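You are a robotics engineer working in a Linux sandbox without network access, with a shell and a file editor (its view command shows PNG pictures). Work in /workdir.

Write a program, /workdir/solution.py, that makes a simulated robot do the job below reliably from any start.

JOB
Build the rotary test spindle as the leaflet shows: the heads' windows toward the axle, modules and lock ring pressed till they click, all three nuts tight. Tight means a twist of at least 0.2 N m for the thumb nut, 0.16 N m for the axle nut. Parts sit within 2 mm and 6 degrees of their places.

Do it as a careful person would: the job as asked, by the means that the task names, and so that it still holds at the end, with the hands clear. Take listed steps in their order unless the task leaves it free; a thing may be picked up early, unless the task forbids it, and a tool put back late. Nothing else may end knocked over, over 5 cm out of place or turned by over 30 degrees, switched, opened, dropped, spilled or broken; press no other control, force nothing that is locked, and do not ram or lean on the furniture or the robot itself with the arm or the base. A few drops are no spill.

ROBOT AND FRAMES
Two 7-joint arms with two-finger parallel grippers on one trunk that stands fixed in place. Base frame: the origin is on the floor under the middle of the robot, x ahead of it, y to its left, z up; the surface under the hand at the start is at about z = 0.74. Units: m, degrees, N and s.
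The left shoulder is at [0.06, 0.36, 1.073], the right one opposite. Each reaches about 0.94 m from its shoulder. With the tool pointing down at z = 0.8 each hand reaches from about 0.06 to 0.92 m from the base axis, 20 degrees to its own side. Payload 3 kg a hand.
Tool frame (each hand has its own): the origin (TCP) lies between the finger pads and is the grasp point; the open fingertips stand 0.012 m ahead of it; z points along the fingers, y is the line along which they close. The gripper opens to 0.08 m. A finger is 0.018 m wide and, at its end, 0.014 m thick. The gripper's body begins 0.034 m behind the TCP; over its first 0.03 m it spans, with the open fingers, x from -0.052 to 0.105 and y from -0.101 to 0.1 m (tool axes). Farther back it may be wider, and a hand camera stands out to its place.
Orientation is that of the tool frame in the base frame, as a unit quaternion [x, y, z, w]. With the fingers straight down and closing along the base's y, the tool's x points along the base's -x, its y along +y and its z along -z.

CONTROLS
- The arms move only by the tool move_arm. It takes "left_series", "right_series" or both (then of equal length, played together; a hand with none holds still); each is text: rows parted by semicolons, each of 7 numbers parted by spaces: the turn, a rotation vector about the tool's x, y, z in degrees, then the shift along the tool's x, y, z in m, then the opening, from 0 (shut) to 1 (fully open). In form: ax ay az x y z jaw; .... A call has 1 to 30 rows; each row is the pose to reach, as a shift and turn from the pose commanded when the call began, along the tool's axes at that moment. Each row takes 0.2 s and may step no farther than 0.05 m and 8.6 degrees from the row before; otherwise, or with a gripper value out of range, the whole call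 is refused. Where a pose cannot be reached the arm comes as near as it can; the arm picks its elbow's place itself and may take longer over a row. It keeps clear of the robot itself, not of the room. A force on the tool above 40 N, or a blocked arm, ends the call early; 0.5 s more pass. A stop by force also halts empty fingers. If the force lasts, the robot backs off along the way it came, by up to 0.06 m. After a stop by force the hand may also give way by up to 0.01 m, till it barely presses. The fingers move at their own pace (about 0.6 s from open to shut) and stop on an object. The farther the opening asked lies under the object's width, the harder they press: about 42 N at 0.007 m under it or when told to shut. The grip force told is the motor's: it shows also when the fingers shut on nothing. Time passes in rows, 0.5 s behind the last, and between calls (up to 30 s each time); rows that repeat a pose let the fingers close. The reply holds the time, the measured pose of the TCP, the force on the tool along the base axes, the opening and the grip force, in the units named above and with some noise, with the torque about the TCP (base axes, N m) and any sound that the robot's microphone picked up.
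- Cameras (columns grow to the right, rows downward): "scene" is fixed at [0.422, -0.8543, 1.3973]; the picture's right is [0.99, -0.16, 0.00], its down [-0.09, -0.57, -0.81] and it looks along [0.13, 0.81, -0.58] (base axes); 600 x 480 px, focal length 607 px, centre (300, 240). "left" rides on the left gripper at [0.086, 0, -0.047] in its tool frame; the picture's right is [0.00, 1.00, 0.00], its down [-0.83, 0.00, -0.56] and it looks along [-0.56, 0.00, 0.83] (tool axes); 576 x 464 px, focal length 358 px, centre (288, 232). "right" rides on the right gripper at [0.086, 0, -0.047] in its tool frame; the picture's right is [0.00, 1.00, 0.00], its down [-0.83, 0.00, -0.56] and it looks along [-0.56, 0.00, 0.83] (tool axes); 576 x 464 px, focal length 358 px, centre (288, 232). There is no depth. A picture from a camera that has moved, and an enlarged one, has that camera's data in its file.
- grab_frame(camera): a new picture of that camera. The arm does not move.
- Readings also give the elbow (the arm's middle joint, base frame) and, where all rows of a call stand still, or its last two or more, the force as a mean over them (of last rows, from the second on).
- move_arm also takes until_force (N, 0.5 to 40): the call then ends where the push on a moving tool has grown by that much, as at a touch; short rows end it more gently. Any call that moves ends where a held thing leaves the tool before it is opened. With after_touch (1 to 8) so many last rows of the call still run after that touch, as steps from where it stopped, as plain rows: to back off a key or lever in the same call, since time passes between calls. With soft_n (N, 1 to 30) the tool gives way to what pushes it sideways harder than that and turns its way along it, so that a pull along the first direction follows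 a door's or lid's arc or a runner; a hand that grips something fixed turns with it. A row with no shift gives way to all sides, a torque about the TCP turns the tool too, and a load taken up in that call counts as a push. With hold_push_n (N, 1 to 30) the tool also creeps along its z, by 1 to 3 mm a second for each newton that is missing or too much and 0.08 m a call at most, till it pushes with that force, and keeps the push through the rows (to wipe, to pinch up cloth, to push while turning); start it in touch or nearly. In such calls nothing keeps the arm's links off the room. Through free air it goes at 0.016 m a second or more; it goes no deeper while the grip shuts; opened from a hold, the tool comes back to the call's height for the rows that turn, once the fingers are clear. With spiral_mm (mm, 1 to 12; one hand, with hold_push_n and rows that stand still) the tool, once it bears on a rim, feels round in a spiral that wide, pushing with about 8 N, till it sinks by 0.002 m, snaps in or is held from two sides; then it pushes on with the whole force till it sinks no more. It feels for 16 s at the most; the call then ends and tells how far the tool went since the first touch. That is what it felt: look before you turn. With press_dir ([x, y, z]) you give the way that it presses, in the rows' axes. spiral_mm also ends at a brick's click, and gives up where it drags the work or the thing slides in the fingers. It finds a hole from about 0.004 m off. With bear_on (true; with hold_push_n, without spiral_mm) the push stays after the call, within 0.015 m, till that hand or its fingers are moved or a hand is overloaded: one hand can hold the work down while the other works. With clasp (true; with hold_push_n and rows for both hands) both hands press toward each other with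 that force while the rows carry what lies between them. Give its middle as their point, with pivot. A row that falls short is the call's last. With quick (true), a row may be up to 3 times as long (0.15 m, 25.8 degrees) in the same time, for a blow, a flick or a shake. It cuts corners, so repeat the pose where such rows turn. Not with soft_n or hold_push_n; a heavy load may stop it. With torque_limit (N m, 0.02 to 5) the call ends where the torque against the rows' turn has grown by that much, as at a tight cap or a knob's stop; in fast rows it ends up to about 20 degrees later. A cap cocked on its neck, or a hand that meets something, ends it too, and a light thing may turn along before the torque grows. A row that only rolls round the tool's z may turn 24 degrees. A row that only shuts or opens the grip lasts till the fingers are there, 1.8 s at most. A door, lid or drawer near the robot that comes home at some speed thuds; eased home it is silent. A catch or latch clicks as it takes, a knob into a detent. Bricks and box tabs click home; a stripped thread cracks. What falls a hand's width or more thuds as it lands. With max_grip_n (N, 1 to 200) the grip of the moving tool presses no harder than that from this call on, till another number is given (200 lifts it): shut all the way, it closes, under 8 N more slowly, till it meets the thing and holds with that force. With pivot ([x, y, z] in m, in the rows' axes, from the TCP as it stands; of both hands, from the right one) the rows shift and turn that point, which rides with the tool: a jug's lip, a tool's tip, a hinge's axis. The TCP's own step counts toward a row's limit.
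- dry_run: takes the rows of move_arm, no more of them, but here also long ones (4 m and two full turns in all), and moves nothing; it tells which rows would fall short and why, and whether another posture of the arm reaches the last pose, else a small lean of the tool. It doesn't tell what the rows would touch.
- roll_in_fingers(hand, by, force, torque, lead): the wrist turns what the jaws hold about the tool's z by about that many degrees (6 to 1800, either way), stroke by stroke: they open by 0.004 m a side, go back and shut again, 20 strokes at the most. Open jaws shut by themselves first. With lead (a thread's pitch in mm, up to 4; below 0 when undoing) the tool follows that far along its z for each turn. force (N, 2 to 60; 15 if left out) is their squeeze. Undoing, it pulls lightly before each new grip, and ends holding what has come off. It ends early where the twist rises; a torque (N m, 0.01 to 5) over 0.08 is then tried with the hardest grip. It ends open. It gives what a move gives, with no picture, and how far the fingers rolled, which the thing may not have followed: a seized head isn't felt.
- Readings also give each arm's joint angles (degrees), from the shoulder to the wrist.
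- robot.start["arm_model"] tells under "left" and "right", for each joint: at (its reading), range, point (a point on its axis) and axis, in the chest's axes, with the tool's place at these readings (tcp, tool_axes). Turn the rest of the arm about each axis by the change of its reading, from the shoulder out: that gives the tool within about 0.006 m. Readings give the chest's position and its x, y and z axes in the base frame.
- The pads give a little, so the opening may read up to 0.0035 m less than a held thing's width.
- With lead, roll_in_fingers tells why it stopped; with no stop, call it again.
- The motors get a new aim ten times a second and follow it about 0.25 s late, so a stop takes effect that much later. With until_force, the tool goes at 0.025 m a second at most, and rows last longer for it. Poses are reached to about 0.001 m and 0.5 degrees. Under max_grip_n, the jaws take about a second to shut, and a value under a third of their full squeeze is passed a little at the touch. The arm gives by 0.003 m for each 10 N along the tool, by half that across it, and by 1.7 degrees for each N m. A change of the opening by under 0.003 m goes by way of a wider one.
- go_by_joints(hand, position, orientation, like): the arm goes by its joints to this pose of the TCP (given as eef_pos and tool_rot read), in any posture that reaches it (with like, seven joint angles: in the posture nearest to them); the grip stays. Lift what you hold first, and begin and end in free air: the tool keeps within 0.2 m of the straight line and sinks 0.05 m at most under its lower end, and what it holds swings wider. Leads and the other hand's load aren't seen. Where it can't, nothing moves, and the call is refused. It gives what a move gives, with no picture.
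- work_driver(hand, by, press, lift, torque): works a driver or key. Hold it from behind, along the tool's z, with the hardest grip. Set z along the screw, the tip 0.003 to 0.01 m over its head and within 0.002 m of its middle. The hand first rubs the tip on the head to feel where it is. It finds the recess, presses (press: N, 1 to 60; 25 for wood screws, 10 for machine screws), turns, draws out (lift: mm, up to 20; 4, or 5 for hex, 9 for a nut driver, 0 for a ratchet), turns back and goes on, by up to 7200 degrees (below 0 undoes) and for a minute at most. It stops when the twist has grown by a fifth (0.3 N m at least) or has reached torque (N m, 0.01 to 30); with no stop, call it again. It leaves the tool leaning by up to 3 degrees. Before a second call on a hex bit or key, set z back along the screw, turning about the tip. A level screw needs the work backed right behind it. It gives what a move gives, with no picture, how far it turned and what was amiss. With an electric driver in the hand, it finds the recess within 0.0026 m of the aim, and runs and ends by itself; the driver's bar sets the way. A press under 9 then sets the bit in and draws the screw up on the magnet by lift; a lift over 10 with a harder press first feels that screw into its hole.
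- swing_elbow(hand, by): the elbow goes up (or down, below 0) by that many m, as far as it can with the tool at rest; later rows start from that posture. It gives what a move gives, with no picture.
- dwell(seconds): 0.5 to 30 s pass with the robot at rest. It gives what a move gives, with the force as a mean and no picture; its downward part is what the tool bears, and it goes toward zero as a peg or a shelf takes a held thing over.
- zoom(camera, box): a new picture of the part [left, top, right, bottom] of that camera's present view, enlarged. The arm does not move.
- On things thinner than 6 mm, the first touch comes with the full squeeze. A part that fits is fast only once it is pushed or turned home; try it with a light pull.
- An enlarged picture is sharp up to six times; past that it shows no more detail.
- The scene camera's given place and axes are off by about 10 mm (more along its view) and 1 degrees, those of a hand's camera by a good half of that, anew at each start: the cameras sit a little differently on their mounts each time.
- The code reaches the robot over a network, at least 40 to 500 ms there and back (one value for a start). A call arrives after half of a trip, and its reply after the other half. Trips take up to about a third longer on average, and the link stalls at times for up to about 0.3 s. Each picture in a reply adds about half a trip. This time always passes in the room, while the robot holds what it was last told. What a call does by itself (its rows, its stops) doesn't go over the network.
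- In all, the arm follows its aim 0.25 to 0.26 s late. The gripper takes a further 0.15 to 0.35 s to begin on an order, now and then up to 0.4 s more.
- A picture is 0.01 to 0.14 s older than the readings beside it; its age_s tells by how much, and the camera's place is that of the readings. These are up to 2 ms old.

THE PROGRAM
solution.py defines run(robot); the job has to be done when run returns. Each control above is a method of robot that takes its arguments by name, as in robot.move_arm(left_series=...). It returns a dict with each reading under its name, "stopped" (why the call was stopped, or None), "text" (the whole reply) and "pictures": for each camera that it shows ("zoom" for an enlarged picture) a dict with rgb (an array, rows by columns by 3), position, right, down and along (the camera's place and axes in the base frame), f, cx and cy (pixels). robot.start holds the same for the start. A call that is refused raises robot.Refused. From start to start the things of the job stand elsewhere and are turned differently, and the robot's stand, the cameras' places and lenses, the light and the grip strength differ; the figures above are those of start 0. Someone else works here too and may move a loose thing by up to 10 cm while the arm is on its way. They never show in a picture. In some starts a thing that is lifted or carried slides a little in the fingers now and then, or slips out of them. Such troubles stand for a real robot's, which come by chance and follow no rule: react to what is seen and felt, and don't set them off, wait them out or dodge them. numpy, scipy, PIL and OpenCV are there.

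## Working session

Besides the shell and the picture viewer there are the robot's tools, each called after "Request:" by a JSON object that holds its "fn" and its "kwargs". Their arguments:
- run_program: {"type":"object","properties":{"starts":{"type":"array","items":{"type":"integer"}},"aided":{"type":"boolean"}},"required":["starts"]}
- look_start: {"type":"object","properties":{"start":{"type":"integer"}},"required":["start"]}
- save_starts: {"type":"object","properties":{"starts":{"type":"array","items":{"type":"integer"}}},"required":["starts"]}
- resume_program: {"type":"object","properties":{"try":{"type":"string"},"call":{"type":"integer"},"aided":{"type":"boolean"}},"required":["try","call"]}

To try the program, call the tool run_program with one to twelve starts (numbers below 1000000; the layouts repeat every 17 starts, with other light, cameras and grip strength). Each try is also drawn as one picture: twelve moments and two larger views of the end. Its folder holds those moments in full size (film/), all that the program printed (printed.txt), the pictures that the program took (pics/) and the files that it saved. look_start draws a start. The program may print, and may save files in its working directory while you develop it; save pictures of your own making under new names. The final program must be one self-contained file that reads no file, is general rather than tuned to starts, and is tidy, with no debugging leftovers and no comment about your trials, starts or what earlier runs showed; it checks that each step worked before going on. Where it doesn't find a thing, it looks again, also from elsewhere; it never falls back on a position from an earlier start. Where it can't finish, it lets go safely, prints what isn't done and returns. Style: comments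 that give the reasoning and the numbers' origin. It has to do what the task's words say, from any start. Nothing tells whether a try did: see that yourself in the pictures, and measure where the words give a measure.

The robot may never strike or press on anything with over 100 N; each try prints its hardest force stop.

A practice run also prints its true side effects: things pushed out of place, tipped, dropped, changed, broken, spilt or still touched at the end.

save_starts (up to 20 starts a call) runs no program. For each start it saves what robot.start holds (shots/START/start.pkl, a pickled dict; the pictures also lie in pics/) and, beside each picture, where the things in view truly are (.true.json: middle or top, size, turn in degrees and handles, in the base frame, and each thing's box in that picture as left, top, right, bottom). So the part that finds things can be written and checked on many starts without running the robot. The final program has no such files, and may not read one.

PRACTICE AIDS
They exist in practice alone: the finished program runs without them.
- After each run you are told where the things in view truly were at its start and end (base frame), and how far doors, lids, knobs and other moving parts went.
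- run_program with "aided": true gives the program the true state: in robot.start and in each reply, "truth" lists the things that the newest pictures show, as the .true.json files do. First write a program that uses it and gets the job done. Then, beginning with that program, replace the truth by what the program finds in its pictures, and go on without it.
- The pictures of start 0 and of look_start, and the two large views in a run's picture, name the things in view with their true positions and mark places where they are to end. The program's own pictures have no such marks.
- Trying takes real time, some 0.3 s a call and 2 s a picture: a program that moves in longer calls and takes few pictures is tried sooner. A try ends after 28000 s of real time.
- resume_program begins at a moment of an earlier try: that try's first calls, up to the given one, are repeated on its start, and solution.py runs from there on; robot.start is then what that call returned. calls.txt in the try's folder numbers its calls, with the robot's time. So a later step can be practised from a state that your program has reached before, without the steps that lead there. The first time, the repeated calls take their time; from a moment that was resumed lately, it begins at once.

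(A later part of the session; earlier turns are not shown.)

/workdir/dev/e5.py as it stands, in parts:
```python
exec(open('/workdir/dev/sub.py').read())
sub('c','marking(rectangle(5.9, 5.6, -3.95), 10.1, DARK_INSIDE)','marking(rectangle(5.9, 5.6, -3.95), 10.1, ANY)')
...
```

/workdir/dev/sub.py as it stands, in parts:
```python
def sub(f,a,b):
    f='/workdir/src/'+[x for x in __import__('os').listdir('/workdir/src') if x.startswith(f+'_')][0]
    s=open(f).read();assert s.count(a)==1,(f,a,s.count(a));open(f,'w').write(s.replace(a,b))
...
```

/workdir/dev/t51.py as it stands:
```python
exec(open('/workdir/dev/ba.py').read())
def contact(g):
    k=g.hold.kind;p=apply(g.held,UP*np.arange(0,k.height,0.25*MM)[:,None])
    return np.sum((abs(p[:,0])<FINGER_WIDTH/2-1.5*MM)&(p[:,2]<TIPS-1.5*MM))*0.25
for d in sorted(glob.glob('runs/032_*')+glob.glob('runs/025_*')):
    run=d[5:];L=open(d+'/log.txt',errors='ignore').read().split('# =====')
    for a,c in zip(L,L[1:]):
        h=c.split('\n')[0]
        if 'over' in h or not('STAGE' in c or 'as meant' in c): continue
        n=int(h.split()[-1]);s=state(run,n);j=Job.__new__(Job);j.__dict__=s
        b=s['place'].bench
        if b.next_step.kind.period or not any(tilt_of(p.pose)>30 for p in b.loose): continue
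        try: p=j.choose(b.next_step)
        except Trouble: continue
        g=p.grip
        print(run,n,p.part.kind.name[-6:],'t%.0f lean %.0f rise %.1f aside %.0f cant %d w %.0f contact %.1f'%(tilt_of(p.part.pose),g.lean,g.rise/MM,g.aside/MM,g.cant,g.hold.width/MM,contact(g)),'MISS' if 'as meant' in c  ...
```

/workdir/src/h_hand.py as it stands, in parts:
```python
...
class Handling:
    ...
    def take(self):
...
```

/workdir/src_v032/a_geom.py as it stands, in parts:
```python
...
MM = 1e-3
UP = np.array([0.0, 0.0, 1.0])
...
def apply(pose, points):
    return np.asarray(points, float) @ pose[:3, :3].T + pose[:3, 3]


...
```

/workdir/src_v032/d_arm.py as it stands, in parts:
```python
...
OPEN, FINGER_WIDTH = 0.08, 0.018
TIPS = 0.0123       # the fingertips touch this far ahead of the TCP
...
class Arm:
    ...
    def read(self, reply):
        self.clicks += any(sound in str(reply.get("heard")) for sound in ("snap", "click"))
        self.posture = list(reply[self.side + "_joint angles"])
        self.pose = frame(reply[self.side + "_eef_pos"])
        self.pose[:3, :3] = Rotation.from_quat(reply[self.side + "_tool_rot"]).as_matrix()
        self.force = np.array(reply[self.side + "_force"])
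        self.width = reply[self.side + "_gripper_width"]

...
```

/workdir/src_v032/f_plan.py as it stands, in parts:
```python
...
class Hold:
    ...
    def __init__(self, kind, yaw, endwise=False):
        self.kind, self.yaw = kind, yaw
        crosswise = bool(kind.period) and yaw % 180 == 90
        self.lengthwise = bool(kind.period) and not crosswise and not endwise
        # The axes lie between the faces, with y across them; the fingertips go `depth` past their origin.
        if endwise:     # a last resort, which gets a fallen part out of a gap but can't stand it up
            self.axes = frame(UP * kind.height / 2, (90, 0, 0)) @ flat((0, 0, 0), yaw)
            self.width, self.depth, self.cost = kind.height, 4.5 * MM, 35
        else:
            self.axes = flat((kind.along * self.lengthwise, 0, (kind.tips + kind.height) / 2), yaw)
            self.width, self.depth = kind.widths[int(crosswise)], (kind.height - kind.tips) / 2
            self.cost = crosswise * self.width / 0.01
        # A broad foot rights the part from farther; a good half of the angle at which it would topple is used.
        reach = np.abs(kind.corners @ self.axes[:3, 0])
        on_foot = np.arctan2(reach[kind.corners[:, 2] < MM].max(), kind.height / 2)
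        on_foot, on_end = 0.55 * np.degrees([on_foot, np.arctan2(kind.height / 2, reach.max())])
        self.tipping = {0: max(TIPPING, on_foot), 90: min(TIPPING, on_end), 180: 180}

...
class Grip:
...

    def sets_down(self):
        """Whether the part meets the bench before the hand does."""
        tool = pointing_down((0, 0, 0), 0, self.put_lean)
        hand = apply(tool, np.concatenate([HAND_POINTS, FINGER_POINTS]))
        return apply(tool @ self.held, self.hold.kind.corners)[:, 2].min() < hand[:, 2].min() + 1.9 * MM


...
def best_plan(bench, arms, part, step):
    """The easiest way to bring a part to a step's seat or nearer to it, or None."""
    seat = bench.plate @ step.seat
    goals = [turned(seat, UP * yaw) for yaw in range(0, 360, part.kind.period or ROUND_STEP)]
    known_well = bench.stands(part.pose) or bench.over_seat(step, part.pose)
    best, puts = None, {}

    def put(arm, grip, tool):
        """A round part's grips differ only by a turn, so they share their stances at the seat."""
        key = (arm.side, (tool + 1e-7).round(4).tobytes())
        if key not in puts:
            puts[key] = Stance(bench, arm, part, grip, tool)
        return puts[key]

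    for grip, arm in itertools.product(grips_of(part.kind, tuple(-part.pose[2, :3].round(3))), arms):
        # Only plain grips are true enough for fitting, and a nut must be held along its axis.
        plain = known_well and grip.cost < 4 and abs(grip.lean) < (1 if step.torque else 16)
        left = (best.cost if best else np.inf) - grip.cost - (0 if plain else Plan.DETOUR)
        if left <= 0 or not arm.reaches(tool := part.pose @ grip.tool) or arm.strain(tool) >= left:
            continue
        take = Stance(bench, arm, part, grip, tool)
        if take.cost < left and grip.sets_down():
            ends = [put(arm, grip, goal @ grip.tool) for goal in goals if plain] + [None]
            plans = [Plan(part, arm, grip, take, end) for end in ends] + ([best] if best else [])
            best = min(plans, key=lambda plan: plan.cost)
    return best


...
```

```bash
cd /workdir; cat src/a_geom.py src/c_parts.py; cat dev/ba.py dev/sub.py dev/final.py
```

```text
"""Builds the rotary test spindle, step by step as its leaflet shows.

The hand cameras are measured on the base plate, and all parts are found by fitting their edges to the
pictures. Each part is then looked at closely, taken, measured in the fingers, lowered onto its seat by
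feel, pressed or screwed home, and checked there. After a mishap the bench is mapped anew, and the part is
taken up again from wherever it has got to.
"""
import copy
import functools
import itertools

import cv2
import numpy as np
from scipy.spatial.transform import Rotation

MM = 1e-3
UP = np.array([0.0, 0.0, 1.0])
SIDES = (1, -1)


# ------------------------------------------------------------------------- frames

def frame(place=(0, 0, 0), turn=(0, 0, 0)):
    """A 4 x 4 pose from a place and a rotation vector in degrees."""
    pose = np.eye(4)
    pose[:3, :3] = cv2.Rodrigues(np.radians(np.asarray(turn, float)))[0]
    pose[:3, 3] = place
    return pose


def flat(place, yaw=0.0):
    return frame(place, (0, 0, yaw))


def inverse(pose):
    back = np.eye(4)
    back[:3, :3] = pose[:3, :3].T
    back[:3, 3] = -pose[:3, :3].T @ pose[:3, 3]
    return back


def apply(pose, points):
    return np.asarray(points, float) @ pose[:3, :3].T + pose[:3, 3]


def shifted(pose, by):
    return frame(by) @ pose


def at_height(pose, z):
    return shifted(pose, UP * (z - pose[2, 3]))


def turned(pose, turn, about=None):
    """The pose turned by a rotation vector in the base frame, about a point or its own origin."""
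    about = pose[:3, 3] if about is None else about
    return frame(about, turn) @ shifted(pose, -about)


def apart(pose, other):
    return length(pose[:3, 3] - other[:3, 3])


def turn_of(pose):
    return Rotation.from_matrix(pose[:3, :3]).as_rotvec(degrees=True)


def yaw_of(pose):
    """The heading, taken from the y axis so that it serves for parts and for the tool."""
    return np.degrees(np.arctan2(-pose[0, 1], pose[1, 1]))


def tilt_of(pose):
    return np.degrees(np.arccos(np.clip(pose[2, 2], -1, 1)))


def wrap(angle, period=360.0):
    return (angle + period / 2) % period - period / 2


def length(vectors):
    return np.linalg.norm(vectors, axis=-1)


def unit(vectors):
    return vectors / np.maximum(length(vectors), 1e-12)[..., None]


def pointing_down(place, yaw=0.0, lean=0.0):
    """A tool pose. Yaw 0 has the camera on the robot's side; a lean swings the fingers away from it."""
    return flat(place, yaw) @ frame(turn=(0, 180 - lean, 0))


# ------------------------------------------------------------------------- the kit
# All sizes are in mm, measured on the parts in enlarged pictures. A part's frame has its origin in
# the middle of its foot. The plate's lies at the axle's foot, with x toward the sockets.

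BLUE_INSIDE = (0.7, 0, -0.7)
BRASS_INSIDE = (-0.5, -0.3, 0.8)
RED_INSIDE = (-0.8, 0.4, 0.4)
GREEN_INSIDE = (0.5, -0.8, 0.3)
PINK_INSIDE = (-1.0, 1.0, 0)


def body(outline, low, high, change, hole=None, bevel=0.0):
    return silhouette(outline, low, high, change, hole, bevel), Prism(outline, low, high, hole)


def shape_of(bodies, markings=(), unseen=()):
    """`unseen` are prisms whose outline is too faint to be used, such as those that mirror the bench."""
    return Shape([edges for edges, _ in bodies] + list(markings), [prism for _, prism in bodies] + list(unseen))


BENCH_HEIGHT = 0.74     # as the task gives it; it is felt more exactly in each run
PLATE_THICK = 16 * MM
STUD, DOWEL, POCKET = 80, 65, 45        # from the axle, to either side
SOCKET, LEVEL_RING = (50, 66), (-48, -66)
STUD_TOP, AXLE_TOP = 21.5, 60

PLATE = shape_of(
    [body(circle(28.8, *LEVEL_RING, 40), 0.1, 2.1, DARK_INSIDE, circle(22.8, *LEVEL_RING, 40))]
    + [body(rectangle(18.7, 38.7, SOCKET[0], side * SOCKET[1]), -0.1, 6.8, DARK_INSIDE) for side in SIDES],
    [marking(rectangle(139.6, 199.6), -0.8, LIGHT_INSIDE)] * 2,
    [Prism(circle(16), 0, 21.5), Prism(circle(10), 21.5, 49), Prism(circle(6), 49, AXLE_TOP)]
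    + [Prism(circle(6, 0, side * STUD), 0, STUD_TOP) for side in SIDES]
    + [Prism(circle(4, 0, side * DOWEL), 0, 8.5) for side in SIDES])
PLATE_SLAB = Prism(rectangle(140, 200), -16, 0)

BENCH_TOP = Prism(rectangle(3000, 3000), -100, 0)

TRAY = Shape([marking(rectangle(210, 270), 6, PINK_INSIDE)],
             [Prism(rectangle(4, 270, side * 103, 0), 0, 8) for side in SIDES]
             + [Prism(rectangle(210, 4, 0, side * 133), 0, 8) for side in SIDES])
TRAY_OUTLINE = shape_of([body(rectangle(210, 270), 0, 8, PINK_INSIDE, bevel=1)])
TRAY_SLAB = Prism(rectangle(210, 270), 0, 4)

# The leaflet leans back on a wedge; its frame lies in the middle of its foot, x toward its back.
LEAFLET_FACE = frame((0, 0, 4 * MM), (0, -62, 0))
LEAFLET = Shape([moved(marking(rectangle(330, 424, 165), 0, LIGHT_INSIDE), LEAFLET_FACE)], [])
LEAFLET_FOOT = Shape([moved(marking(rectangle(70, 424, 35), 0, LIGHT_INSIDE)[samples], LEAFLET_FACE)
                      for samples in [slice(0, 42, 2)] + [slice(14, 28)] * 2], [])
LEAFLET_STAND = Prism(np.array([[-3, 0], [195, 0], [195, 310], [160, 310]]), -213, 213)
STAND_ON_LEAFLET = frame(turn=(90, 0, 0))


class Kind:
    """A kind of part: how it looks and where it is held.

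    colour: the kind of patch by which it is first noticed; period: after how many degrees it looks
    the same, 0 if round; widths: across y and, if it can be held that way too, across x;
    tips: the fingertips' height over its foot; along: where on its x it is held.
    """

    def __init__(self, name, colour, period, widths, tips, shape, along=0):
        self.name, self.colour, self.period, self.shape = name, colour, period, shape
        self.widths, self.tips, self.along = np.array(widths) * MM, tips * MM, along * MM
        self.corners = np.concatenate([prism.corners for prism in shape.prisms])
        self.height = self.corners[:, 2].max()
        self.radius = length(self.corners[:, :2]).max()
        self.points = np.concatenate([self.corners, shape.edges[::2, POINT]])
        # After a fall it may lie on any face or lean on something; these are rotation vectors from upright.
        axes = np.array([(0, 1, 0), (1, 0, 0), (0, -1, 0), (-1, 0, 0)][:4 if period else 1])
        angles = (30, 60, 90) if period else (10, 22, 33, 44, 55, 70, 90, 103, 130, 160)
        self.tilts = [(0, 0, 0), (0, 180, 0)] + [axis * angle for axis in axes for angle in angles]


# The bracket's and the head's x point away from the axle: pocket and window are at negative x.
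BRACKET_HOLES = (circle(6.7, 19.5, 0, 20), circle(4.6, 4.5, 0, 14))
BRACKET = Kind("head bracket", "blue", 360, [24, 63], 2, shape_of(
    [body(rectangle(63.2, 24.1), 0, 11.5, BLUE_INSIDE, bevel=0.3)],
    [marking(hole, z, DARK_INSIDE, face) for hole in BRACKET_HOLES for z, face in ((11.5, UP), (0, -UP))]
    + [marking(rectangle(23, 15.2, -15.5), 13.8, DARK_INSIDE)[np.r_[:14, 28:42]],     # the pocket's long sides
       rim(rectangle(27.6, 19.6, -15.5), 13.8, BLUE_INSIDE)],
    [Prism(rectangle(27.6, 19.6, -15.5), 11.5, 14)]), along=13)
HEAD = Kind("read head", "dark", 360, [12.4, 20.5], 4, shape_of(
    [body(rectangle(20.5, 12.4), 0, 10, DARK_INSIDE, bevel=0.4)],
    [marking(rectangle(8.9, 8.3, -3.95), 10.1, LIGHT_INSIDE), marking(rectangle(5.9, 5.6, -3.95), 10.1, ANY),
     marking(rectangle(7.6, 6.3, 5.55, -2.5), 10.1, LIGHT_INSIDE)]))
MODULE = Kind("interface module", "dark", 180, [12, 32], 15, shape_of(
    [body(rectangle(32, 12), 0, 32, DARK_INSIDE, bevel=0.5)],
    [marking(circle(3.9, corners=24), 32.2, GREEN_INSIDE)]
    + [moved(marking(rectangle(24, 11.2, 0, 20.8), 6.1, LIGHT_INSIDE), flat((0, 0, 0), yaw) @ frame(turn=(90, 0, 0)))
       for yaw in (0, 180)]))
THUMB_NUT = Kind("thumb nut", "yellow", 0, [25], 6, shape_of(
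    [body(circle(25.4), 3.6, 13.6, BRASS_INSIDE, bevel=0.6)],
    [marking(circle(6.4, corners=16), 13.3, DARK_INSIDE), marking(circle(6.4, corners=16), 0.3, DARK_INSIDE, -UP),
     marking(circle(13.6, corners=30), 0, ANY, -UP)], [Prism(circle(14), 0, 3.6)]))
LEVEL = Kind("bubble level", "yellow", 0, [22], 5, shape_of(
    [body(circle(22.1), 0, 12, DARK_INSIDE, bevel=0.6)],
    [marking(circle(17.6), 12, LIGHT_INSIDE), marking(circle(17.6, corners=30), 12, BRASS_INSIDE),
     marking(circle(21.4), 0.2, ANY, -UP)]))
BEARING = Kind("ball bearing", "light", 0, [26], 1.5, shape_of(
    [], [marking(circle(22.1), 8, DARK_INSIDE), marking(circle(14.8), 8, LIGHT_INSIDE),
         marking(circle(25.9, corners=30), 7.6, LIGHT_INSIDE)], [Prism(circle(26), 0, 8)]))
SPACER = Kind("bearing spacer", "yellow", 0, [16], 2.5, shape_of(
    [body(circle(16), 0, 12, BRASS_INSIDE, bevel=0.5)], [marking(circle(11, corners=16), 11.7, DARK_INSIDE)]))
HUB = Kind("spindle hub", "light", 0, [34.5], 17, shape_of(
    [body(circle(48), 0, 3.2, ANY, bevel=0.4), body(circle(34.6), 3.2, 34, ANY, bevel=0.4)],
    [marking(circle(20.9), 34, DARK_INSIDE), marking(circle(34.2), 33.9, LIGHT_INSIDE)]))
DISC = Kind("code disc", "dark", 0, [50], 3, shape_of(
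    [body(circle(50.2), 1.3, 11.4, DARK_INSIDE, circle(36.5), 0.5)],
    [marking(circle(108), 1.2, ANY), moved(marking(circle(108), 0, ANY), frame(turn=(180, 0, 0)))],
    [Prism(circle(108), 0, 1.5, circle(36.5))]))
LOCK_RING = Kind("lock ring", "red", 0, [48], 2, shape_of(
    [body(circle(48.2), 0, 11.1, RED_INSIDE, circle(35), 0.8)]))
AXLE_NUT = Kind("axle nut", "dark", 0, [30], 8, shape_of(
    [body(circle(30.1), 6.5, 18.5, DARK_INSIDE, bevel=0.6)],
    [marking(circle(6.6, corners=20), z, DARK_INSIDE, face) for z, face in ((18.1, UP), (0.4, -UP))],
    [Prism(circle(16), 0, 6.5)]))
KINDS = (DISC, HUB, LOCK_RING, BRACKET, LEVEL, BEARING, THUMB_NUT, SPACER, MODULE, AXLE_NUT, HEAD)


class Step:
    """One part of the leaflet, and its seat on the plate.

    entry: the height over the plate at which its foot first meets its guide (stud, pocket, socket, axle);
    caught: how far over its seat it may still be when it has got into that guide, which for a nut is
    where the thread begins and for a module where its latch does; torque: a nut's twist in N m.
    """

    def __init__(self, kind, place, yaw=0, entry=AXLE_TOP, caught=1.2, clicks=False, torque=0.0):
        self.kind, self.seat = kind, flat(np.array(place) * MM, yaw)
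        self.depth, self.caught = (entry - place[2]) * MM, caught * MM
        self.clicks, self.torque, self.fastens = clicks, torque, clicks or torque > 0

    def covers(self, other):
        return length((self.seat - other.seat)[:2, 3]) < max(self.kind.radius, other.kind.radius)


# The leaflet's order. The bracket's hole for the stud lies 19.5 mm from its middle. The heights add
# up from the axle's shoulder at 22 mm and the parts' sizes.
STEPS = ([Step(BRACKET, (0, side * (STUD - 19.5), 0), side * 90, STUD_TOP) for side in SIDES]
         + [Step(THUMB_NUT, (0, side * STUD, 12), 0, STUD_TOP, 7.4, torque=0.2) for side in SIDES]
         + [Step(HEAD, (0, side * POCKET, 11.6), side * 90, 14.4, 0.9) for side in SIDES]
         + [Step(LEVEL, (*LEVEL_RING, 0), 0, 3, 0.8)]
         + [Step(MODULE, (SOCKET[0], side * SOCKET[1], 0), 90, 8, 6.3, clicks=True) for side in SIDES]
         + [Step(BEARING, (0, 0, 22)), Step(SPACER, (0, 0, 30)), Step(BEARING, (0, 0, 42)),
            Step(HUB, (0, 0, 20)), Step(DISC, (0, 0, 24)), Step(LOCK_RING, (0, 0, 36.3), caught=2.5, clicks=True),
            Step(AXLE_NUT, (0, 0, 50), caught=7.6, torque=0.16)])
import pickle,sys,glob,json,time
for f in sorted(glob.glob('/workdir/src/[a-z]_*.py')): exec(open(f).read())
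QUIET=False
def note(*a):
    if not QUIET: print('#',*a)
def keep(*a): pass
from scipy.optimize import least_squares
sys.path.insert(0,'/workdir')
from mont import mont
np.set_printoptions(precision=3,suppress=True,linewidth=170)
def rect(v,F,x0,x1,y0,y1,res):
    X,Y=np.meshgrid(np.arange(x0,x1,res),np.arange(y0,y1,res),indexing='ij')
    q=v.project(apply(F,np.stack([X,Y,0*X],-1)*MM)).astype(np.float32)
    return np.clip(cv2.remap(v.rgb,q[...,0],q[...,1],cv2.INTER_CUBIC),0,255).astype(np.uint8)[...,::-1].copy()
def draw(v,items,k=2,reach=None):
    im=cv2.resize(v.rgb.astype(np.uint8)[...,::-1],None,fx=k,fy=k,interpolation=cv2.INTER_CUBIC)
    for shape,pose in items:
        e=shape.visible(v,pose)
        for q in v.project(apply(pose,e[:,POINT])): cv2.circle(im,tuple(int(x) for x in np.round(((q+.5)*k-.5)*16)),16,(255,0,255),-1,cv2.LINE_AA,4)
        if reach:
            for q in Match(v,shape,pose,reach).found: cv2.circle(im,tuple(int(x) for x in np.round(((q+.5)*k-.5)*16)),10,(0,255,0),-1,cv2.LINE_AA,4)
    return im
def grid(im,x0,y0,res,step=5):
    im=im.copy();h,w=im.shape[:2]
    for x in np.arange(np.ceil(x0/step)*step,x0+h*res,step):
        r=int(round((x-x0)/res));cv2.putText(im,'%g'%x,(2,r+4),0,0.4,(0,255,255))
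        for y in np.arange(np.ceil(y0/step)*step,y0+w*res,step):
            c=int(round((y-y0)/res));cv2.drawMarker(im,(c,r),(0,255,255),0,4)
    for y in np.arange(np.ceil(y0/step)*step,y0+w*res,step): cv2.putText(im,'%g'%y,(int((y-y0)/res)-8,10),0,0.4,(0,255,255))
    return im
def mnt(d,t):
    m=CAMERA@frame(turn=t);m[:3,3]+=np.array(d)*MM;return m
M1={'right':mnt([0.891,4.294,3.789],[-0.419,0.133,0.083]),'left':mnt([5.086,1.953,-2.412],[-0.168,-0.557,-0.533])}
K={k.name:k for k in KINDS}
def raws(run):
    with open(f'/workdir/runs/{run}/kept.pkl','rb') as f:
        while f.peek(1): yield from pickle.load(f)
def kept(run,lo=0,hi=10**6):
    o=[]
    for n,tag,d,name,pose in raws(run):
        if not lo<=n<=hi: continue
        v=View.__new__(View);v.__dict__.update(d);v.rgb=v.rgb.astype(np.float32);v.smooth=cv2.GaussianBlur(v.rgb,(0,0),0.7);h=[]
        for pd,q in d['hiding']:
            p=Prism.__new__(Prism);p.__dict__=pd;h.append((p,q))
        v.hiding=h;v.explained=np.zeros(v.rgb.shape[:2],np.uint8);o.append((n,tag,v,K.get(name),pose))
    return o
def label(im,t):
    im=np.ascontiguousarray(im);cv2.putText(im,t,(4,20),0,0.7,(0,0,0),4);cv2.putText(im,t,(4,20),0,0.7,(0,255,255),2);return im
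def state(run,n=None):
    import io
    cp=pickle.load(open(f'/workdir/runs/{run}/cp.pkl','rb'))
    class U(pickle.Unpickler):
        def persistent_load(s,i): return None if i=='robot' else STEPS[int(i[1:])] if i[0]=='S' else globals()[i[1:]] if i[0]=='C' else K[i[1:]]
    d=U(io.BytesIO(cp[max(k for k in cp if n is None or k<=n)])).load();b=d['place'].bench
    if isinstance(b.built,list): b.built=dict(zip(STEPS,b.built))
    return d
Prism.sheet=False
def unraw(e):
    d=e[2];v=View.__new__(View);v.__dict__.update(d);v.rgb=v.rgb.astype(np.float32);v.smooth=cv2.GaussianBlur(v.rgb,(0,0),0.7);h=[]
    for pd,q in d['hiding']:
        p=Prism.__new__(Prism);p.__dict__=pd;h.append((p,q))
    v.hiding=h;v.explained=np.zeros(v.rgb.shape[:2],np.uint8);return v
class Pics:
    """a run's own pictures, with the cameras calibrated offline"""
    def __init__(s,run):
        import os
        s.files={int(os.path.basename(f).split('_')[0]):f for f in glob.glob(f'/workdir/runs/{run}/pics/*.png') if '/000_' not in f}
        s.mount={};s.first=[]
        for side in('left','right'):
            ns=[n for n in sorted(s.files) if side in s.files[n]][:9];s.mount[side]=CAMERA
            vs=[s.view(n) for n in ns];far,near=vs[:5],vs[5:]
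            m,p=calibrate(near,Workplace.find_plate(far,.756),CAMERA,(24,16,10,6,4))
            s.mount[side],s.plate=calibrate(near+far,at_height(p,.756),m,(16,10,6,4,3,2,2),rise=FIXED);s.first+=far
    def view(s,n,side=None):
        f=s.files[n];j=json.load(open(f[:-3]+'json'));j['rgb']=cv2.imread(f)[...,::-1]
        side=side or f.split('_')[-1][:-4]
        v=View(j,told_camera(j)@inverse(CAMERA),s.mount[side]);v.hiding=[(p,v.tool) for p in finger_prisms(.08)];return v
NOTHING=None
def sub(f,a,b):
    f='/workdir/src/'+[x for x in __import__('os').listdir('/workdir/src') if x.startswith(f+'_')][0]
    s=open(f).read();assert s.count(a)==1,(f,a,s.count(a));open(f,'w').write(s.replace(a,b))
def between(f,a,b,new):
    f='/workdir/src/'+[x for x in __import__('os').listdir('/workdir/src') if x.startswith(f+'_')][0]
    s=open(f).read();assert s.count(a)==1,(f,a,s.count(a));i=s.index(a);j=s.index(b,i+1) if b else len(s);open(f,'w').write(s[:i]+new+s[j:])
# builds the self-contained program without the development hooks
import glob,re,ast
s=''.join(open(f).read() for f in sorted(glob.glob('/workdir/src/[a-z]_*.py')))
s=''.join(l for l in s.splitlines(True) if not re.match(r'\s*(note|keep|checkpoint|checkpoint_over)\(',l) and '# DEV' not in l)
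for a,b in (('resumed(robot) or ',''),('        if not job.place.bench:\n            job.survey()\n','        job.survey()\n'),
            ('        missing = self.find_parts(views, [step.kind for step in self.undone])\n        return missing\n','        return self.find_parts(views, [step.kind for step in self.undone])\n'),
            ('        found = self.part.locate(view, radius, any_heading)\n        if not found:\n','        if not self.part.locate(view, radius, any_heading):\n'),
            ('        reached = arm.send(','        return arm.send('),('        return reached\n','')):
    assert s.count(a)==1,a;s=s.replace(a,b)
tree=ast.parse(s);open('/workdir/solution.py','w').write(s)
for i,l in enumerate(s.split('\n'),1):
    if len(l)>120: print(i,l)
words=re.findall(r'[A-Za-z_]\w*',s)
names={n.name for n in ast.walk(tree) if isinstance(n,(ast.FunctionDef,ast.ClassDef))}|{n.id for n in ast.walk(tree) if isinstance(n,ast.Name) and isinstance(n.ctx,ast.Store)}|{n.attr for n in ast.walk(tree) if isinstance(n,ast.Attribute) and isinstance(n.ctx,ast.Store)}
used={n.id for n in ast.walk(tree) if isinstance(n,ast.Name) and isinstance(n.ctx,ast.Load)}|{n.attr for n in ast.walk(tree) if isinstance(n,ast.Attribute) and isinstance(n.ctx,ast.Load)}
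import builtins
args={a.arg for n in ast.walk(tree) if isinstance(n,ast.arguments) for a in n.args+n.kwonlyargs+[x for x in(n.vararg,n.kwarg) if x]}
print('unused',names-used,'undefined',{n.id for n in ast.walk(tree) if isinstance(n,ast.Name)}-names-args-set(dir(builtins)),len(s.split('\n')),'lines')
```

```bash
cd /workdir; cat src/h_hand.py src/i_job.py
```

```text
# ------------------------------------------------------------------------- handling one part

class Handling:
    """One arm's dealings with one part, from taking it up to letting it go."""

    HOVER = 0.035       # over a part's guide: room for a look at the plate, and for a part that has slid down
    STROKE = 135        # a nut is turned between this wrist angle and its opposite
    PITCH = 1 * MM      # of the M6 threads

    def __init__(self, place, step, plan):
        self.place, self.bench, self.step, self.plan = place, place.bench, step, plan
        self.arm, self.part, self.kind = plan.arm, plan.part, step.kind
        self.held = None            # the part's pose in the tool frame, while it is in the fingers
        self.first_sight = 0.0      # how well it showed there
        self.fast = False           # whether its latch has clicked or its nut is tight

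    def trouble(self, what):
        return Trouble(f"the {self.kind.name} {what}")

    def look_at_part(self, margin):
        return self.arm.look(self.part.middle, self.kind.shape.radius + margin)

    # ---- taking it up

    def above_part(self, room):
        """The pose for gripping, drawn back upward (square to the closing line) till the fingertips have this room."""
        tool = self.part.pose @ self.plan.grip.tool
        away = UP - tool[2, 1] * tool[:3, 1]
        top = apply(self.part.pose, self.kind.corners)[:, 2].max()
        return shifted(tool, away / away[2] * (top + room - apply(tool, finger_points(self.arm.opening))[:, 2].min()))

    def sight(self, view, radius, any_heading=False):
        before = self.part.pose  # DEV
        view.hiding += self.bench.built_solids()
        found = self.part.locate(view, radius, any_heading)
        note("seen", self.kind.name, self.part.agreement([view]), (self.part.pose - before)[:3, 3] * 1e3, self.part.pose[:3, 3] * 1e3, yaw_of(self.part.pose))
        keep("seen", view, self.part)
        if not found:
            raise self.trouble("is not where it was")

    def take(self):
        arm, part = self.arm, self.part
        self.place.give_way_to(arm)
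        arm.opening = min(OPEN, self.plan.grip.span + 0.03)
        self.place.travel(arm, self.above_part(0.06))
        self.sight(arm.look(), 0.02, any_heading=True)
        self.plan = best_plan(self.bench, [arm], part, self.step)
        if not self.plan:
            raise self.trouble("is out of reach")
        arm.opening = self.plan.take.opening
        self.place.travel(arm, self.above_part(0.01))
        self.sight(self.look_at_part(0.01), 0.004)
        tool = part.pose @ self.plan.grip.tool
        if length(turn_of(inverse(tool) @ arm.pose)) > 10:
            raise self.trouble("has been turned")
        for _ in range(3):
            if apart(arm.pose, tool) > 1.3 * MM:
                arm.feel(tool, 4, step=2 * MM)
        if apart(arm.pose, tool) > 2.5 * MM:
            raise self.trouble("could not be got between the fingers")
        arm.set_fingers(0)
        # The pads give, so the opening reads up to 3.5 mm too little.
        if not -4 * MM < arm.width - self.plan.grip.hold.width < 2 * MM:
            raise self.trouble("is not in the fingers as meant")
        self.bench.loose.remove(part)
        self.held = self.plan.grip.held

    def measure_hold(self):
        """Finds just how it sits in the fingers; tells whether that could be seen."""
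        view, grip, before = self.look_at_part(0.006), self.plan.grip, self.part.pose
        # The fingers have centred and squared it, and it still stands on the floor: only its place along them is open.
        axes = flat((*(view.tool @ self.held)[:2, 3], before[2, 3]), yaw_of(view.tool))
        pose = shifted(axes, axes[:3, 0] * (axes[:3, 0] @ (before - axes)[:3, 3])) @ flat((0, 0, 0), -grip.hold.yaw)
        self.part.pose = fit([view], self.kind.shape, pose, (10, 6, 4, 3), (1, 0.3, FIXED, FIXED, FIXED, FIXED), axes)
        self.held, self.first_sight = inverse(view.tool) @ self.part.pose, self.part.agreement([view])
        note("held", self.held[:3, 3] * 1e3, self.first_sight, "width", self.arm.width * 1e3, self.arm.side, "lean", grip.lean)
        keep("shut", view, self.part)
        return self.first_sight > 0.45

    def comes_loose(self, by=0.01):
        """Pulls lightly upward; tells whether the part came along."""
        before = self.arm.pose
        return not self.arm.feel(shifted(self.arm.aim.pose, UP * by), 5) and self.height(before) > 1.6 * MM

    def carry(self, tool):
        self.place.travel(self.arm, tool, apply(self.held, self.kind.points))
        self.check_grip()

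    def check_grip(self):
        self.part.pose = self.arm.pose @ self.held
        if self.arm.width < 4 * MM:
            self.held = None
            raise self.trouble("has slipped out of the fingers")

    def sits_true(self):
        """Whether it still sits in the fingers well enough for fitting. A slide straight down is allowed for."""
        view = self.look_at_part(0.008)
        shape, before = self.kind.shape, view.tool @ self.held
        spare = self.kind.height - self.kind.tips - self.plan.grip.rise - 4 * MM
        poses = [fit([view], shape, shifted(before, -UP * slide), (8, 5, 3), (FIXED, FIXED, 2, FIXED, FIXED, FIXED))
                 for slide in np.arange(0, max(spare, MM), MM)]
        self.part.pose = max(poses, key=lambda pose: evidence([view], shape, pose))
        if apart(self.part.pose, before) > 0.6 * MM:
            self.held = inverse(view.tool) @ self.part.pose
        note("carried", (self.part.pose - before)[2, 3] * 1e3, self.part.agreement([view]) / self.first_sight, self.arm.width * 1e3)
        keep("carried", view, self.part)
        return self.part.agreement([view]) > 0.68 * self.first_sight

    # ---- letting it go

    def let_go(self, opening):
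        self.arm.relax()
        self.arm.set_fingers(opening)
        self.held = None
        self.arm.move(shifted(self.arm.aim.pose, UP * 0.05))

    def resting_places(self):
        """Stances for setting it down on the bare bench and how it would then lie, the best first."""
        arm, grip, kind = self.arm, self.plan.grip, self.kind
        for spot in self.bench.free_spots(kind, arm.pose[:3, 3]):
            options = []
            for yaw in range(0, 360, 30):
                put, settled = (self.bench.lying(kind, spot, pointing_down(spot, yaw, lean) @ grip.held)
                                for lean in (grip.put_lean, grip.lean - grip.tilt))
                stance = Stance(self.bench, arm, self.part, grip, shifted(put @ inverse(grip.held), UP * 0.004))
                if stance.cost < np.inf and not arm.mishaps_near(stance.tool):
                    options.append((stance, settled))
            yield from sorted(options, key=lambda option: option[0].cost)

    def set_aside(self):
        """Sets it down where it can be taken anew, if possible so that the next grip leads straight on."""
        best = (np.inf, None, None)
        for stance, settled in itertools.islice(self.resting_places(), 20):
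            then = best_plan(self.bench, self.place.arms, Part(self.kind, settled), self.step)
            best = min(best, (then.cost if then else 1000, stance, settled), key=lambda option: option[0])
            if then and (then.put or self.plan.grip.tilt and abs(then.grip.tilt) < abs(self.plan.grip.tilt)):
                break
        _, stance, settled = best
        if not stance:
            raise self.trouble("has no room on the bench")
        note("STAGE", settled[:3, 3], self.plan.grip.lean, self.plan.grip.tilt)
        self.carry(shifted(stance.tool, UP * 0.04))
        self.arm.feel(shifted(stance.tool, -UP * 0.012), step=2 * MM)
        self.check_grip()
        self.part.pose = settled
        self.bench.loose.append(self.part)
        self.let_go(stance.opening)

    # ---- fitting it

    def line_up(self, at_seat):
        """Brings it over its seat, unless it is there already; gives the tool's pose for when it is home."""
        arm, bench, step = self.arm, self.bench, self.step
        yaw = yaw_of((arm.pose if at_seat else self.plan.put.tool) @ self.held) - yaw_of(bench.plate @ step.seat)
        if self.kind.period:
            yaw -= wrap(yaw, self.kind.period)
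        if not at_seat:
            if step.torque:
                yaw += self.STROKE - arm.wrist_turn(self.plan.put.tool)
            home = bench.plate @ step.seat @ flat((0, 0, 0), yaw) @ inverse(self.held)
            self.carry(shifted(home, UP * (step.depth + self.HOVER)))
            if not self.sits_true():
                return None
        view = arm.look()
        view.hiding += self.part.solids()
        keep("over", view, self.part)
        if not bench.follow_plate([view]):
            raise Trouble("the base plate is not where it was")
        home = bench.seat_of(step, [view]) @ flat((0, 0, 0), yaw) @ inverse(self.held)
        if not at_seat and arm.feel(shifted(home, UP * (step.depth + 3 * MM)), step=5 * MM):
            raise self.trouble("met something over its seat")
        return home

    @property
    def clicked(self):
        return self.step.clicks and self.arm.clicks > 0

    def height(self, home):
        return self.arm.pose[2, 3] - home[2, 3]

    def insert(self, home):
        """Lowers it into its guide. Where it lands on a rim, it is rubbed round in widening circles till it drops."""
        arm, lowest = self.arm, home[2, 3] - 3 * MM
        arm.feel(at_height(home, lowest), step=2 * MM)
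        note("landed", (arm.pose - home)[:3, 3] * 1e3, arm.force)
        # The arm may stand a millimetre off its aim; the circles make up for that.
        middle = (arm.aim.pose + 0.7 * (home - arm.unloaded))[:2, 3]
        radii = [0.6, 0.9, 0.5, 1.3, 1.0, 1.7, 2.2]
        tries = 0
        while self.height(home) > self.step.caught and not self.clicked:
            if tries == len(radii):
                raise self.trouble("did not find its guide")
            before = self.height(home)
            arm.rub(middle, radii[tries] * MM)
            note("rubbed", radii[tries], (arm.pose - home)[:3, 3] * 1e3, arm.force)
            self.check_grip()
            tries += 1
            if self.height(home) < before - 2 * MM:     # it is through one rim, and may come on another
                middle, tries = middle + (arm.GIVE * arm.force)[:2], 0
                if arm.force[2] < 2:
                    arm.feel(at_height(arm.aim.pose, lowest), step=2 * MM)
                    note("landed", (arm.pose - home)[:3, 3] * 1e3, arm.force)

    def press(self, home):
        """Presses it home; one with a latch harder each time, but no more once it has clicked."""
        arm = self.arm
        for force in (6, 16, 24, 30) if self.step.clicks else (6,):
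            if not self.clicked:
                arm.push(force, [arm.aim.pose] * 6)
                note("pressed", (arm.pose - home)[:3, 3] * 1e3, arm.force)
        if self.step.clicks and not self.clicked:
            # One that has latched at an earlier attempt clicks no more, but it is down and stands a pull.
            down = self.height(home) < MM
            arm.relax()
            if not down or self.comes_loose(4 * MM):
                raise self.trouble("did not click")

    def stroke(self, home, start, end, pace, torque):
        """Grips the nut anew with the wrist at `start` and turns it on; tells whether the twist rose to the torque."""
        arm = self.arm
        place = (*(arm.aim.pose[:2, 3] + (arm.GIVE * arm.force)[:2] / 2), home[2, 3] + self.PITCH * (start - end) / 360)
        arm.set_fingers(self.plan.grip.span + 0.01)
        arm.move(pointing_down(place, yaw_of(arm.aim.pose)))
        arm.send(arm.rolled(start, 23))
        arm.aim.correct(arm.pose)
        arm.set_fingers(0)
        self.check_grip()
        reached = arm.send(arm.rolled(end, pace, self.PITCH), torque_limit=round(torque, 3))
        note("rolled", start - arm.wrist_turn(arm.pose), reached, torque, (arm.pose - home)[:3, 3] * 1e3, arm.force, arm.width * 1e3)
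        return reached

    def start_thread(self):
        """Turns a nut on under a light push, till it stands a pull."""
        arm = self.arm
        for _ in range(3):
            arm.push(3, arm.rolled(-self.STROKE, 15))
            if not self.comes_loose(4 * MM):
                note("started", True, np.zeros(3))
                return
            note("started", False, np.zeros(3))
            arm.push(3, arm.rolled(self.STROKE, 15))
        raise self.trouble("did not take the thread")

    def screw(self, home):
        """Runs a nut down its thread and tightens it."""
        arm, torque = self.arm, self.step.torque
        if self.height(home) > self.step.caught / 2:
            self.start_thread()
        arm.relax()
        # Each new grip is a quarter turn off the last, so that the fingers centre the nut both ways in turn.
        # The thread is about nine such strokes long.
        if not any(self.stroke(home, self.STROKE, -self.STROKE, 23, 0.6 * torque) for _ in range(16)):
            raise self.trouble("did not come to its seat")
        # It gets half as much again as is asked. Weak fingers slip before that, though each try
        # takes it a little farther; in the end no less than the asked twist must show.
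        for share in [1.5] * 4 + [1.1] * 6 + [1.0] * 3:
            now = arm.wrist_turn(arm.aim.pose)
            start = now + 90 if now + 90 < self.STROKE else now - 90
            if self.stroke(home, start, start - 90, 6, share * torque):
                return
        raise self.trouble("did not get tight")

    def build_in(self):
        """Takes the part and fits it; tells whether it did so, or only set it aside, as for a better grip."""
        arm, step = self.arm, self.step
        self.take()
        at_seat = self.bench.over_seat(step, self.part.pose)
        # If an earlier part has gone missing, this one is only moved on: it may hide the other.
        direct = step is self.bench.next_step and self.plan.put and self.measure_hold()
        if not (direct and at_seat) and not self.comes_loose():
            raise self.trouble("is caught on something")
        home = self.line_up(at_seat) if direct else None
        if home is None:
            self.set_aside()
            return False
        checkpoint_over(self, home)
        arm.clicks = 0
        self.insert(home)
        if step.torque:
            self.screw(home)
        else:
            self.press(home)
        self.fast = True
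        self.let_go(self.plan.put.opening)
        return True

    def back_off(self):
        """Frees the hand after a mishap: a part that is still held is set aside, unless it has got fast."""
        arm = self.arm
        arm.relax()
        if self.held is not None and arm.opening == 0 and arm.width > 4 * MM:
            if self.comes_loose(0.045):
                self.set_aside()
                return
            arm.relax()
        self.held = None
        if arm.opening == 0:
            arm.set_fingers(arm.width + 0.006)
        arm.move(at_height(arm.aim.pose, max(arm.pose[2, 3], self.bench.z + 0.11)), step=0.02)


# ------------------------------------------------------------------------- the job

class Job:
    ATTEMPTS = 16       # for each part, those included in which it is only set down elsewhere

    def __init__(self, robot):
        self.place = Workplace(robot)
        self.handling = None
        self.shaken = False     # whether there has been a mishap since the work was last looked over

    def survey(self):
        for offset in ((0, 0), (0.03, 20), (-0.03, -20), (0.015, 10)):
            try:
                return self.place.first_survey(offset)
            except Trouble as trouble:
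                print(f"Looking again, as {trouble}.")
        raise Trouble("the bench could not be made out")

    def choose(self, step):
        """The plan for the handiest loose part of the step's kind; one that lies on the plate goes first."""
        bench = self.place.bench
        parts = [part for part in bench.loose if part.kind is step.kind]
        plans = [plan for part in parts if (plan := best_plan(bench, self.place.arms, part, step))]
        if not plans:
            raise Trouble(f"no {step.kind.name} {'can be got at' if parts else 'was found'}")
        return min(plans, key=lambda plan: (not bench.on_plate(plan.part), plan.cost))

    def look_at_seat(self, step, views):
        """The part that the pictures show on the step's seat, or None, and whether it is square and right down."""
        bench = self.place.bench
        bench.follow_plate(views)
        part = bench.at_seat(step, views)
        keep("built", views[0], part)
        if not part:
            return None, False
        return part, bench.over_seat(step, part.pose) and (part.pose - bench.plate @ step.seat)[2, 3] < 1.7 * MM

    def check_seat(self, step, views=None):
        """Enters the part on the step's seat as built or, if it is not home yet, as loose; tells whether one is there.

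        Pictures that are at hand can confirm that all is well; anything else is decided from several sides.
        """
        bench = self.place.bench
        part, down = self.look_at_seat(step, views) if views else (None, False)
        if not down:
            part, down = self.look_at_seat(step, self.place.close_views((bench.plate @ step.seat)[:3, 3]))
        if down and (not step.fastens or self.handling.fast):
            seat = bench.plate @ step.seat
            part.pose = at_height(part.pose, seat[2, 3]) if part.kind is HEAD else seat
            bench.built[step] = part
        elif part:
            bench.loose.append(part)
        return bool(part)

    def look_over(self):
        """A falling part may knock another off its seat, and one that is lifted off may drag another along."""
        bench = self.place.bench
        views = bench.unsecured and self.place.close_views(bench.plate[:3, 3])
        for step in bench.unsecured:
            del bench.built[step]
            self.check_seat(step, views)
        self.shaken = False

    def recover(self, step):
        """Frees the hand and finds out how things stand after a mishap."""
        place, handling, self.shaken = self.place, self.handling, True
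        last_seen = seat = (place.bench.plate @ step.seat)[:3, 3]
        if handling:
            if handling.held is not None:
                handling.part.pose = handling.arm.pose @ handling.held
            last_seen = handling.part.middle
            place.bench.loose = [part for part in place.bench.loose if part is not handling.part]
            handling.arm.mishaps.append(handling.arm.aim.pose)
            handling.back_off()
            if handling.part not in place.bench.loose and length((last_seen - seat)[:2]) < 0.03:
                if self.check_seat(step):
                    return
        place.survey_again(step.kind, last_seen)

    def do(self, step):
        """Works on a step till it is done, or till an earlier one turns out to need doing again."""
        bench, trouble = self.place.bench, None
        self.place.searched = []
        for arm in self.place.arms:
            arm.mishaps = []
        for _ in range(self.ATTEMPTS):
            try:
                if trouble:
                    self.recover(step)
                self.handling = trouble = None
                checkpoint(self, step.kind.name)
                if self.shaken and bench.lies_clear(step.kind):
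                    self.look_over()
                if step not in bench.built:
                    self.handling = Handling(self.place, step, self.choose(step))
                    if self.handling.build_in() and not self.check_seat(step, [self.handling.arm.look()]):
                        raise self.handling.trouble("does not show on its seat")
                if step is not bench.next_step:
                    return
            except Trouble as mishap:
                trouble = mishap
                note("TROUBLE", trouble)
                print(f"Trying again, as {trouble}.")
        raise trouble or Trouble(f"the {step.kind.name} could not be gripped for fitting")

    def build(self):
        for _ in range(2 * len(STEPS)):
            if step := self.place.bench.next_step:
                self.do(step)

    def stand_clear(self):
        """Leaves nothing in the fingers, and takes both hands away from the work."""
        for _ in range(3):
            try:
                if self.handling:
                    self.handling.back_off()
                for arm in self.place.arms:
                    self.place.park(arm)
                return
            except Trouble as trouble:
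                print(f"The hands are not clear yet, as {trouble}.")


def run(robot):
    job = resumed(robot) or Job(robot)
    try:
        if not job.place.bench:
            job.survey()
        job.build()
    except Trouble as trouble:
        print(f"Stopped, as {trouble}.")
    job.stand_clear()
    undone = job.place.bench.undone if job.place.bench else STEPS
    print("Not fitted: " + ", ".join(step.kind.name for step in undone) + "." if undone else "The spindle is built.")
```

```bash
cd /workdir; cat > dev/e1.py <<'EOF'
exec(open('/workdir/dev/sub.py').read())
sub('f',"        self.kind, self.yaw = kind, yaw\n","        self.kind, self.yaw = kind, yaw\n        self.curved = not kind.period and not endwise\n")
sub('f','''    def sets_down(self):
''','''    def bites(self):
        """Whether the pads reach past a curved face's crest; short of it, they would squeeze the part out."""
        crest = apply(self.held, UP * np.arange(0, self.hold.kind.height, 0.5 * MM)[:, None])
        on_pad = (np.abs(crest[:, 0]) < FINGER_WIDTH / 2 - 1.5 * MM) & (crest[:, 2] < TIPS - 1.5 * MM)
        return not self.hold.curved or on_pad.sum() > 2

    def sets_down(self):
''')
sub('f',"        if take.cost < left and grip.sets_down():","        if take.cost < left and grip.bites() and grip.sets_down():")
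EOF
python3 dev/e1.py; timeout 570 python3 dev/t51.py 2>&1 | tail -40; cat v/reg.txt
```

```text
025_start36 662 le hub t103 lean -74 rise 0.0 aside 0 cant 0 w 34 contact 15.8 
025_start36 720 le hub t103 lean -74 rise 0.0 aside 0 cant 0 w 34 contact 15.8 
032_start34 423 earing t51 lean -51 rise 0.0 aside -5 cant 0 w 26 contact 6.0 
032_start37 331 mb nut t170 lean -149 rise 4.5 aside 0 cant 0 w 25 contact 7.2 
032_start37 344 mb nut t90 lean 42 rise 0.0 aside 0 cant 0 w 25 contact 7.0 
032_start37 400 mb nut t178 lean -149 rise 4.5 aside 5 cant 0 w 25 contact 7.2 
032_start37 420 mb nut t90 lean -61 rise 0.0 aside 0 cant 0 w 25 contact 8.5 
032_start38 587 spacer t90 lean -61 rise 1.5 aside 0 cant 0 w 16 contact 8.2 
032_start38 711 le hub t103 lean 55 rise 4.5 aside 0 cant 0 w 34 contact 12.8 
032_start39 437  level t91 lean 43 rise 3.0 aside -5 cant 9 w 22 contact 2.0 MISS
032_start40 560 spacer t90 lean -75 rise 3.0 aside 0 cant 0 w 16 contact 5.5 
032_start40 581 spacer t90 lean -61 rise 1.5 aside 0 cant 0 w 16 contact 8.2 
032_start40 595 spacer t90 lean -75 rise 0.0 aside 0 cant 0 w 16 contact 12.0 
032_start40 612 spacer t90 lean -61 rise 1.5 aside 0 cant 0 w 16 contact 8.2 
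032_start41 586  level t178 lean -151 rise 4.5 aside 5 cant 0 w 22 contact 5.8 
032_start41 600  level t90 lean -68 rise 0.0 aside 0 cant 0 w 22 contact 8.8 
032_start43 593 spacer t89 lean -67 rise 0.0 aside 0 cant 0 w 16 contact 12.0 
032_start44 505 mb nut t178 lean -151 rise 6.0 aside 5 cant 0 w 25 contact 5.8 
032_start44 524 mb nut t90 lean 42 rise 0.0 aside 0 cant 0 w 25 contact 7.0 
032_start44 1022 le hub t103 lean -103 rise 9.0 aside 5 cant 0 w 34 contact 4.0 
032_start44 1077 le hub t103 lean -74 rise 0.0 aside 0 cant 0 w 34 contact 15.8 
032_start45 494  level t177 lean -151 rise 4.5 aside 5 cant 0 w 22 contact 5.8 
032_start45 602  level t91 lean 43 rise 0.0 aside 0 cant 0 w 22 contact 6.0 
032_start45 1076 e disc t48 lean -26 rise 0.0 aside 0 cant 0 w 50 contact 7.2 
4 17 657 e disc [ 675. -172.] old [ 677. -138.  838.] t89 0.35 new [ 677. -170.  756.] t7 0.78 ok
9 17 692 e disc [ 715. -131.] old [ 705. -115.  780.] t128 0.30 new [ 677. -169.  756.] t7 0.82 ok
```

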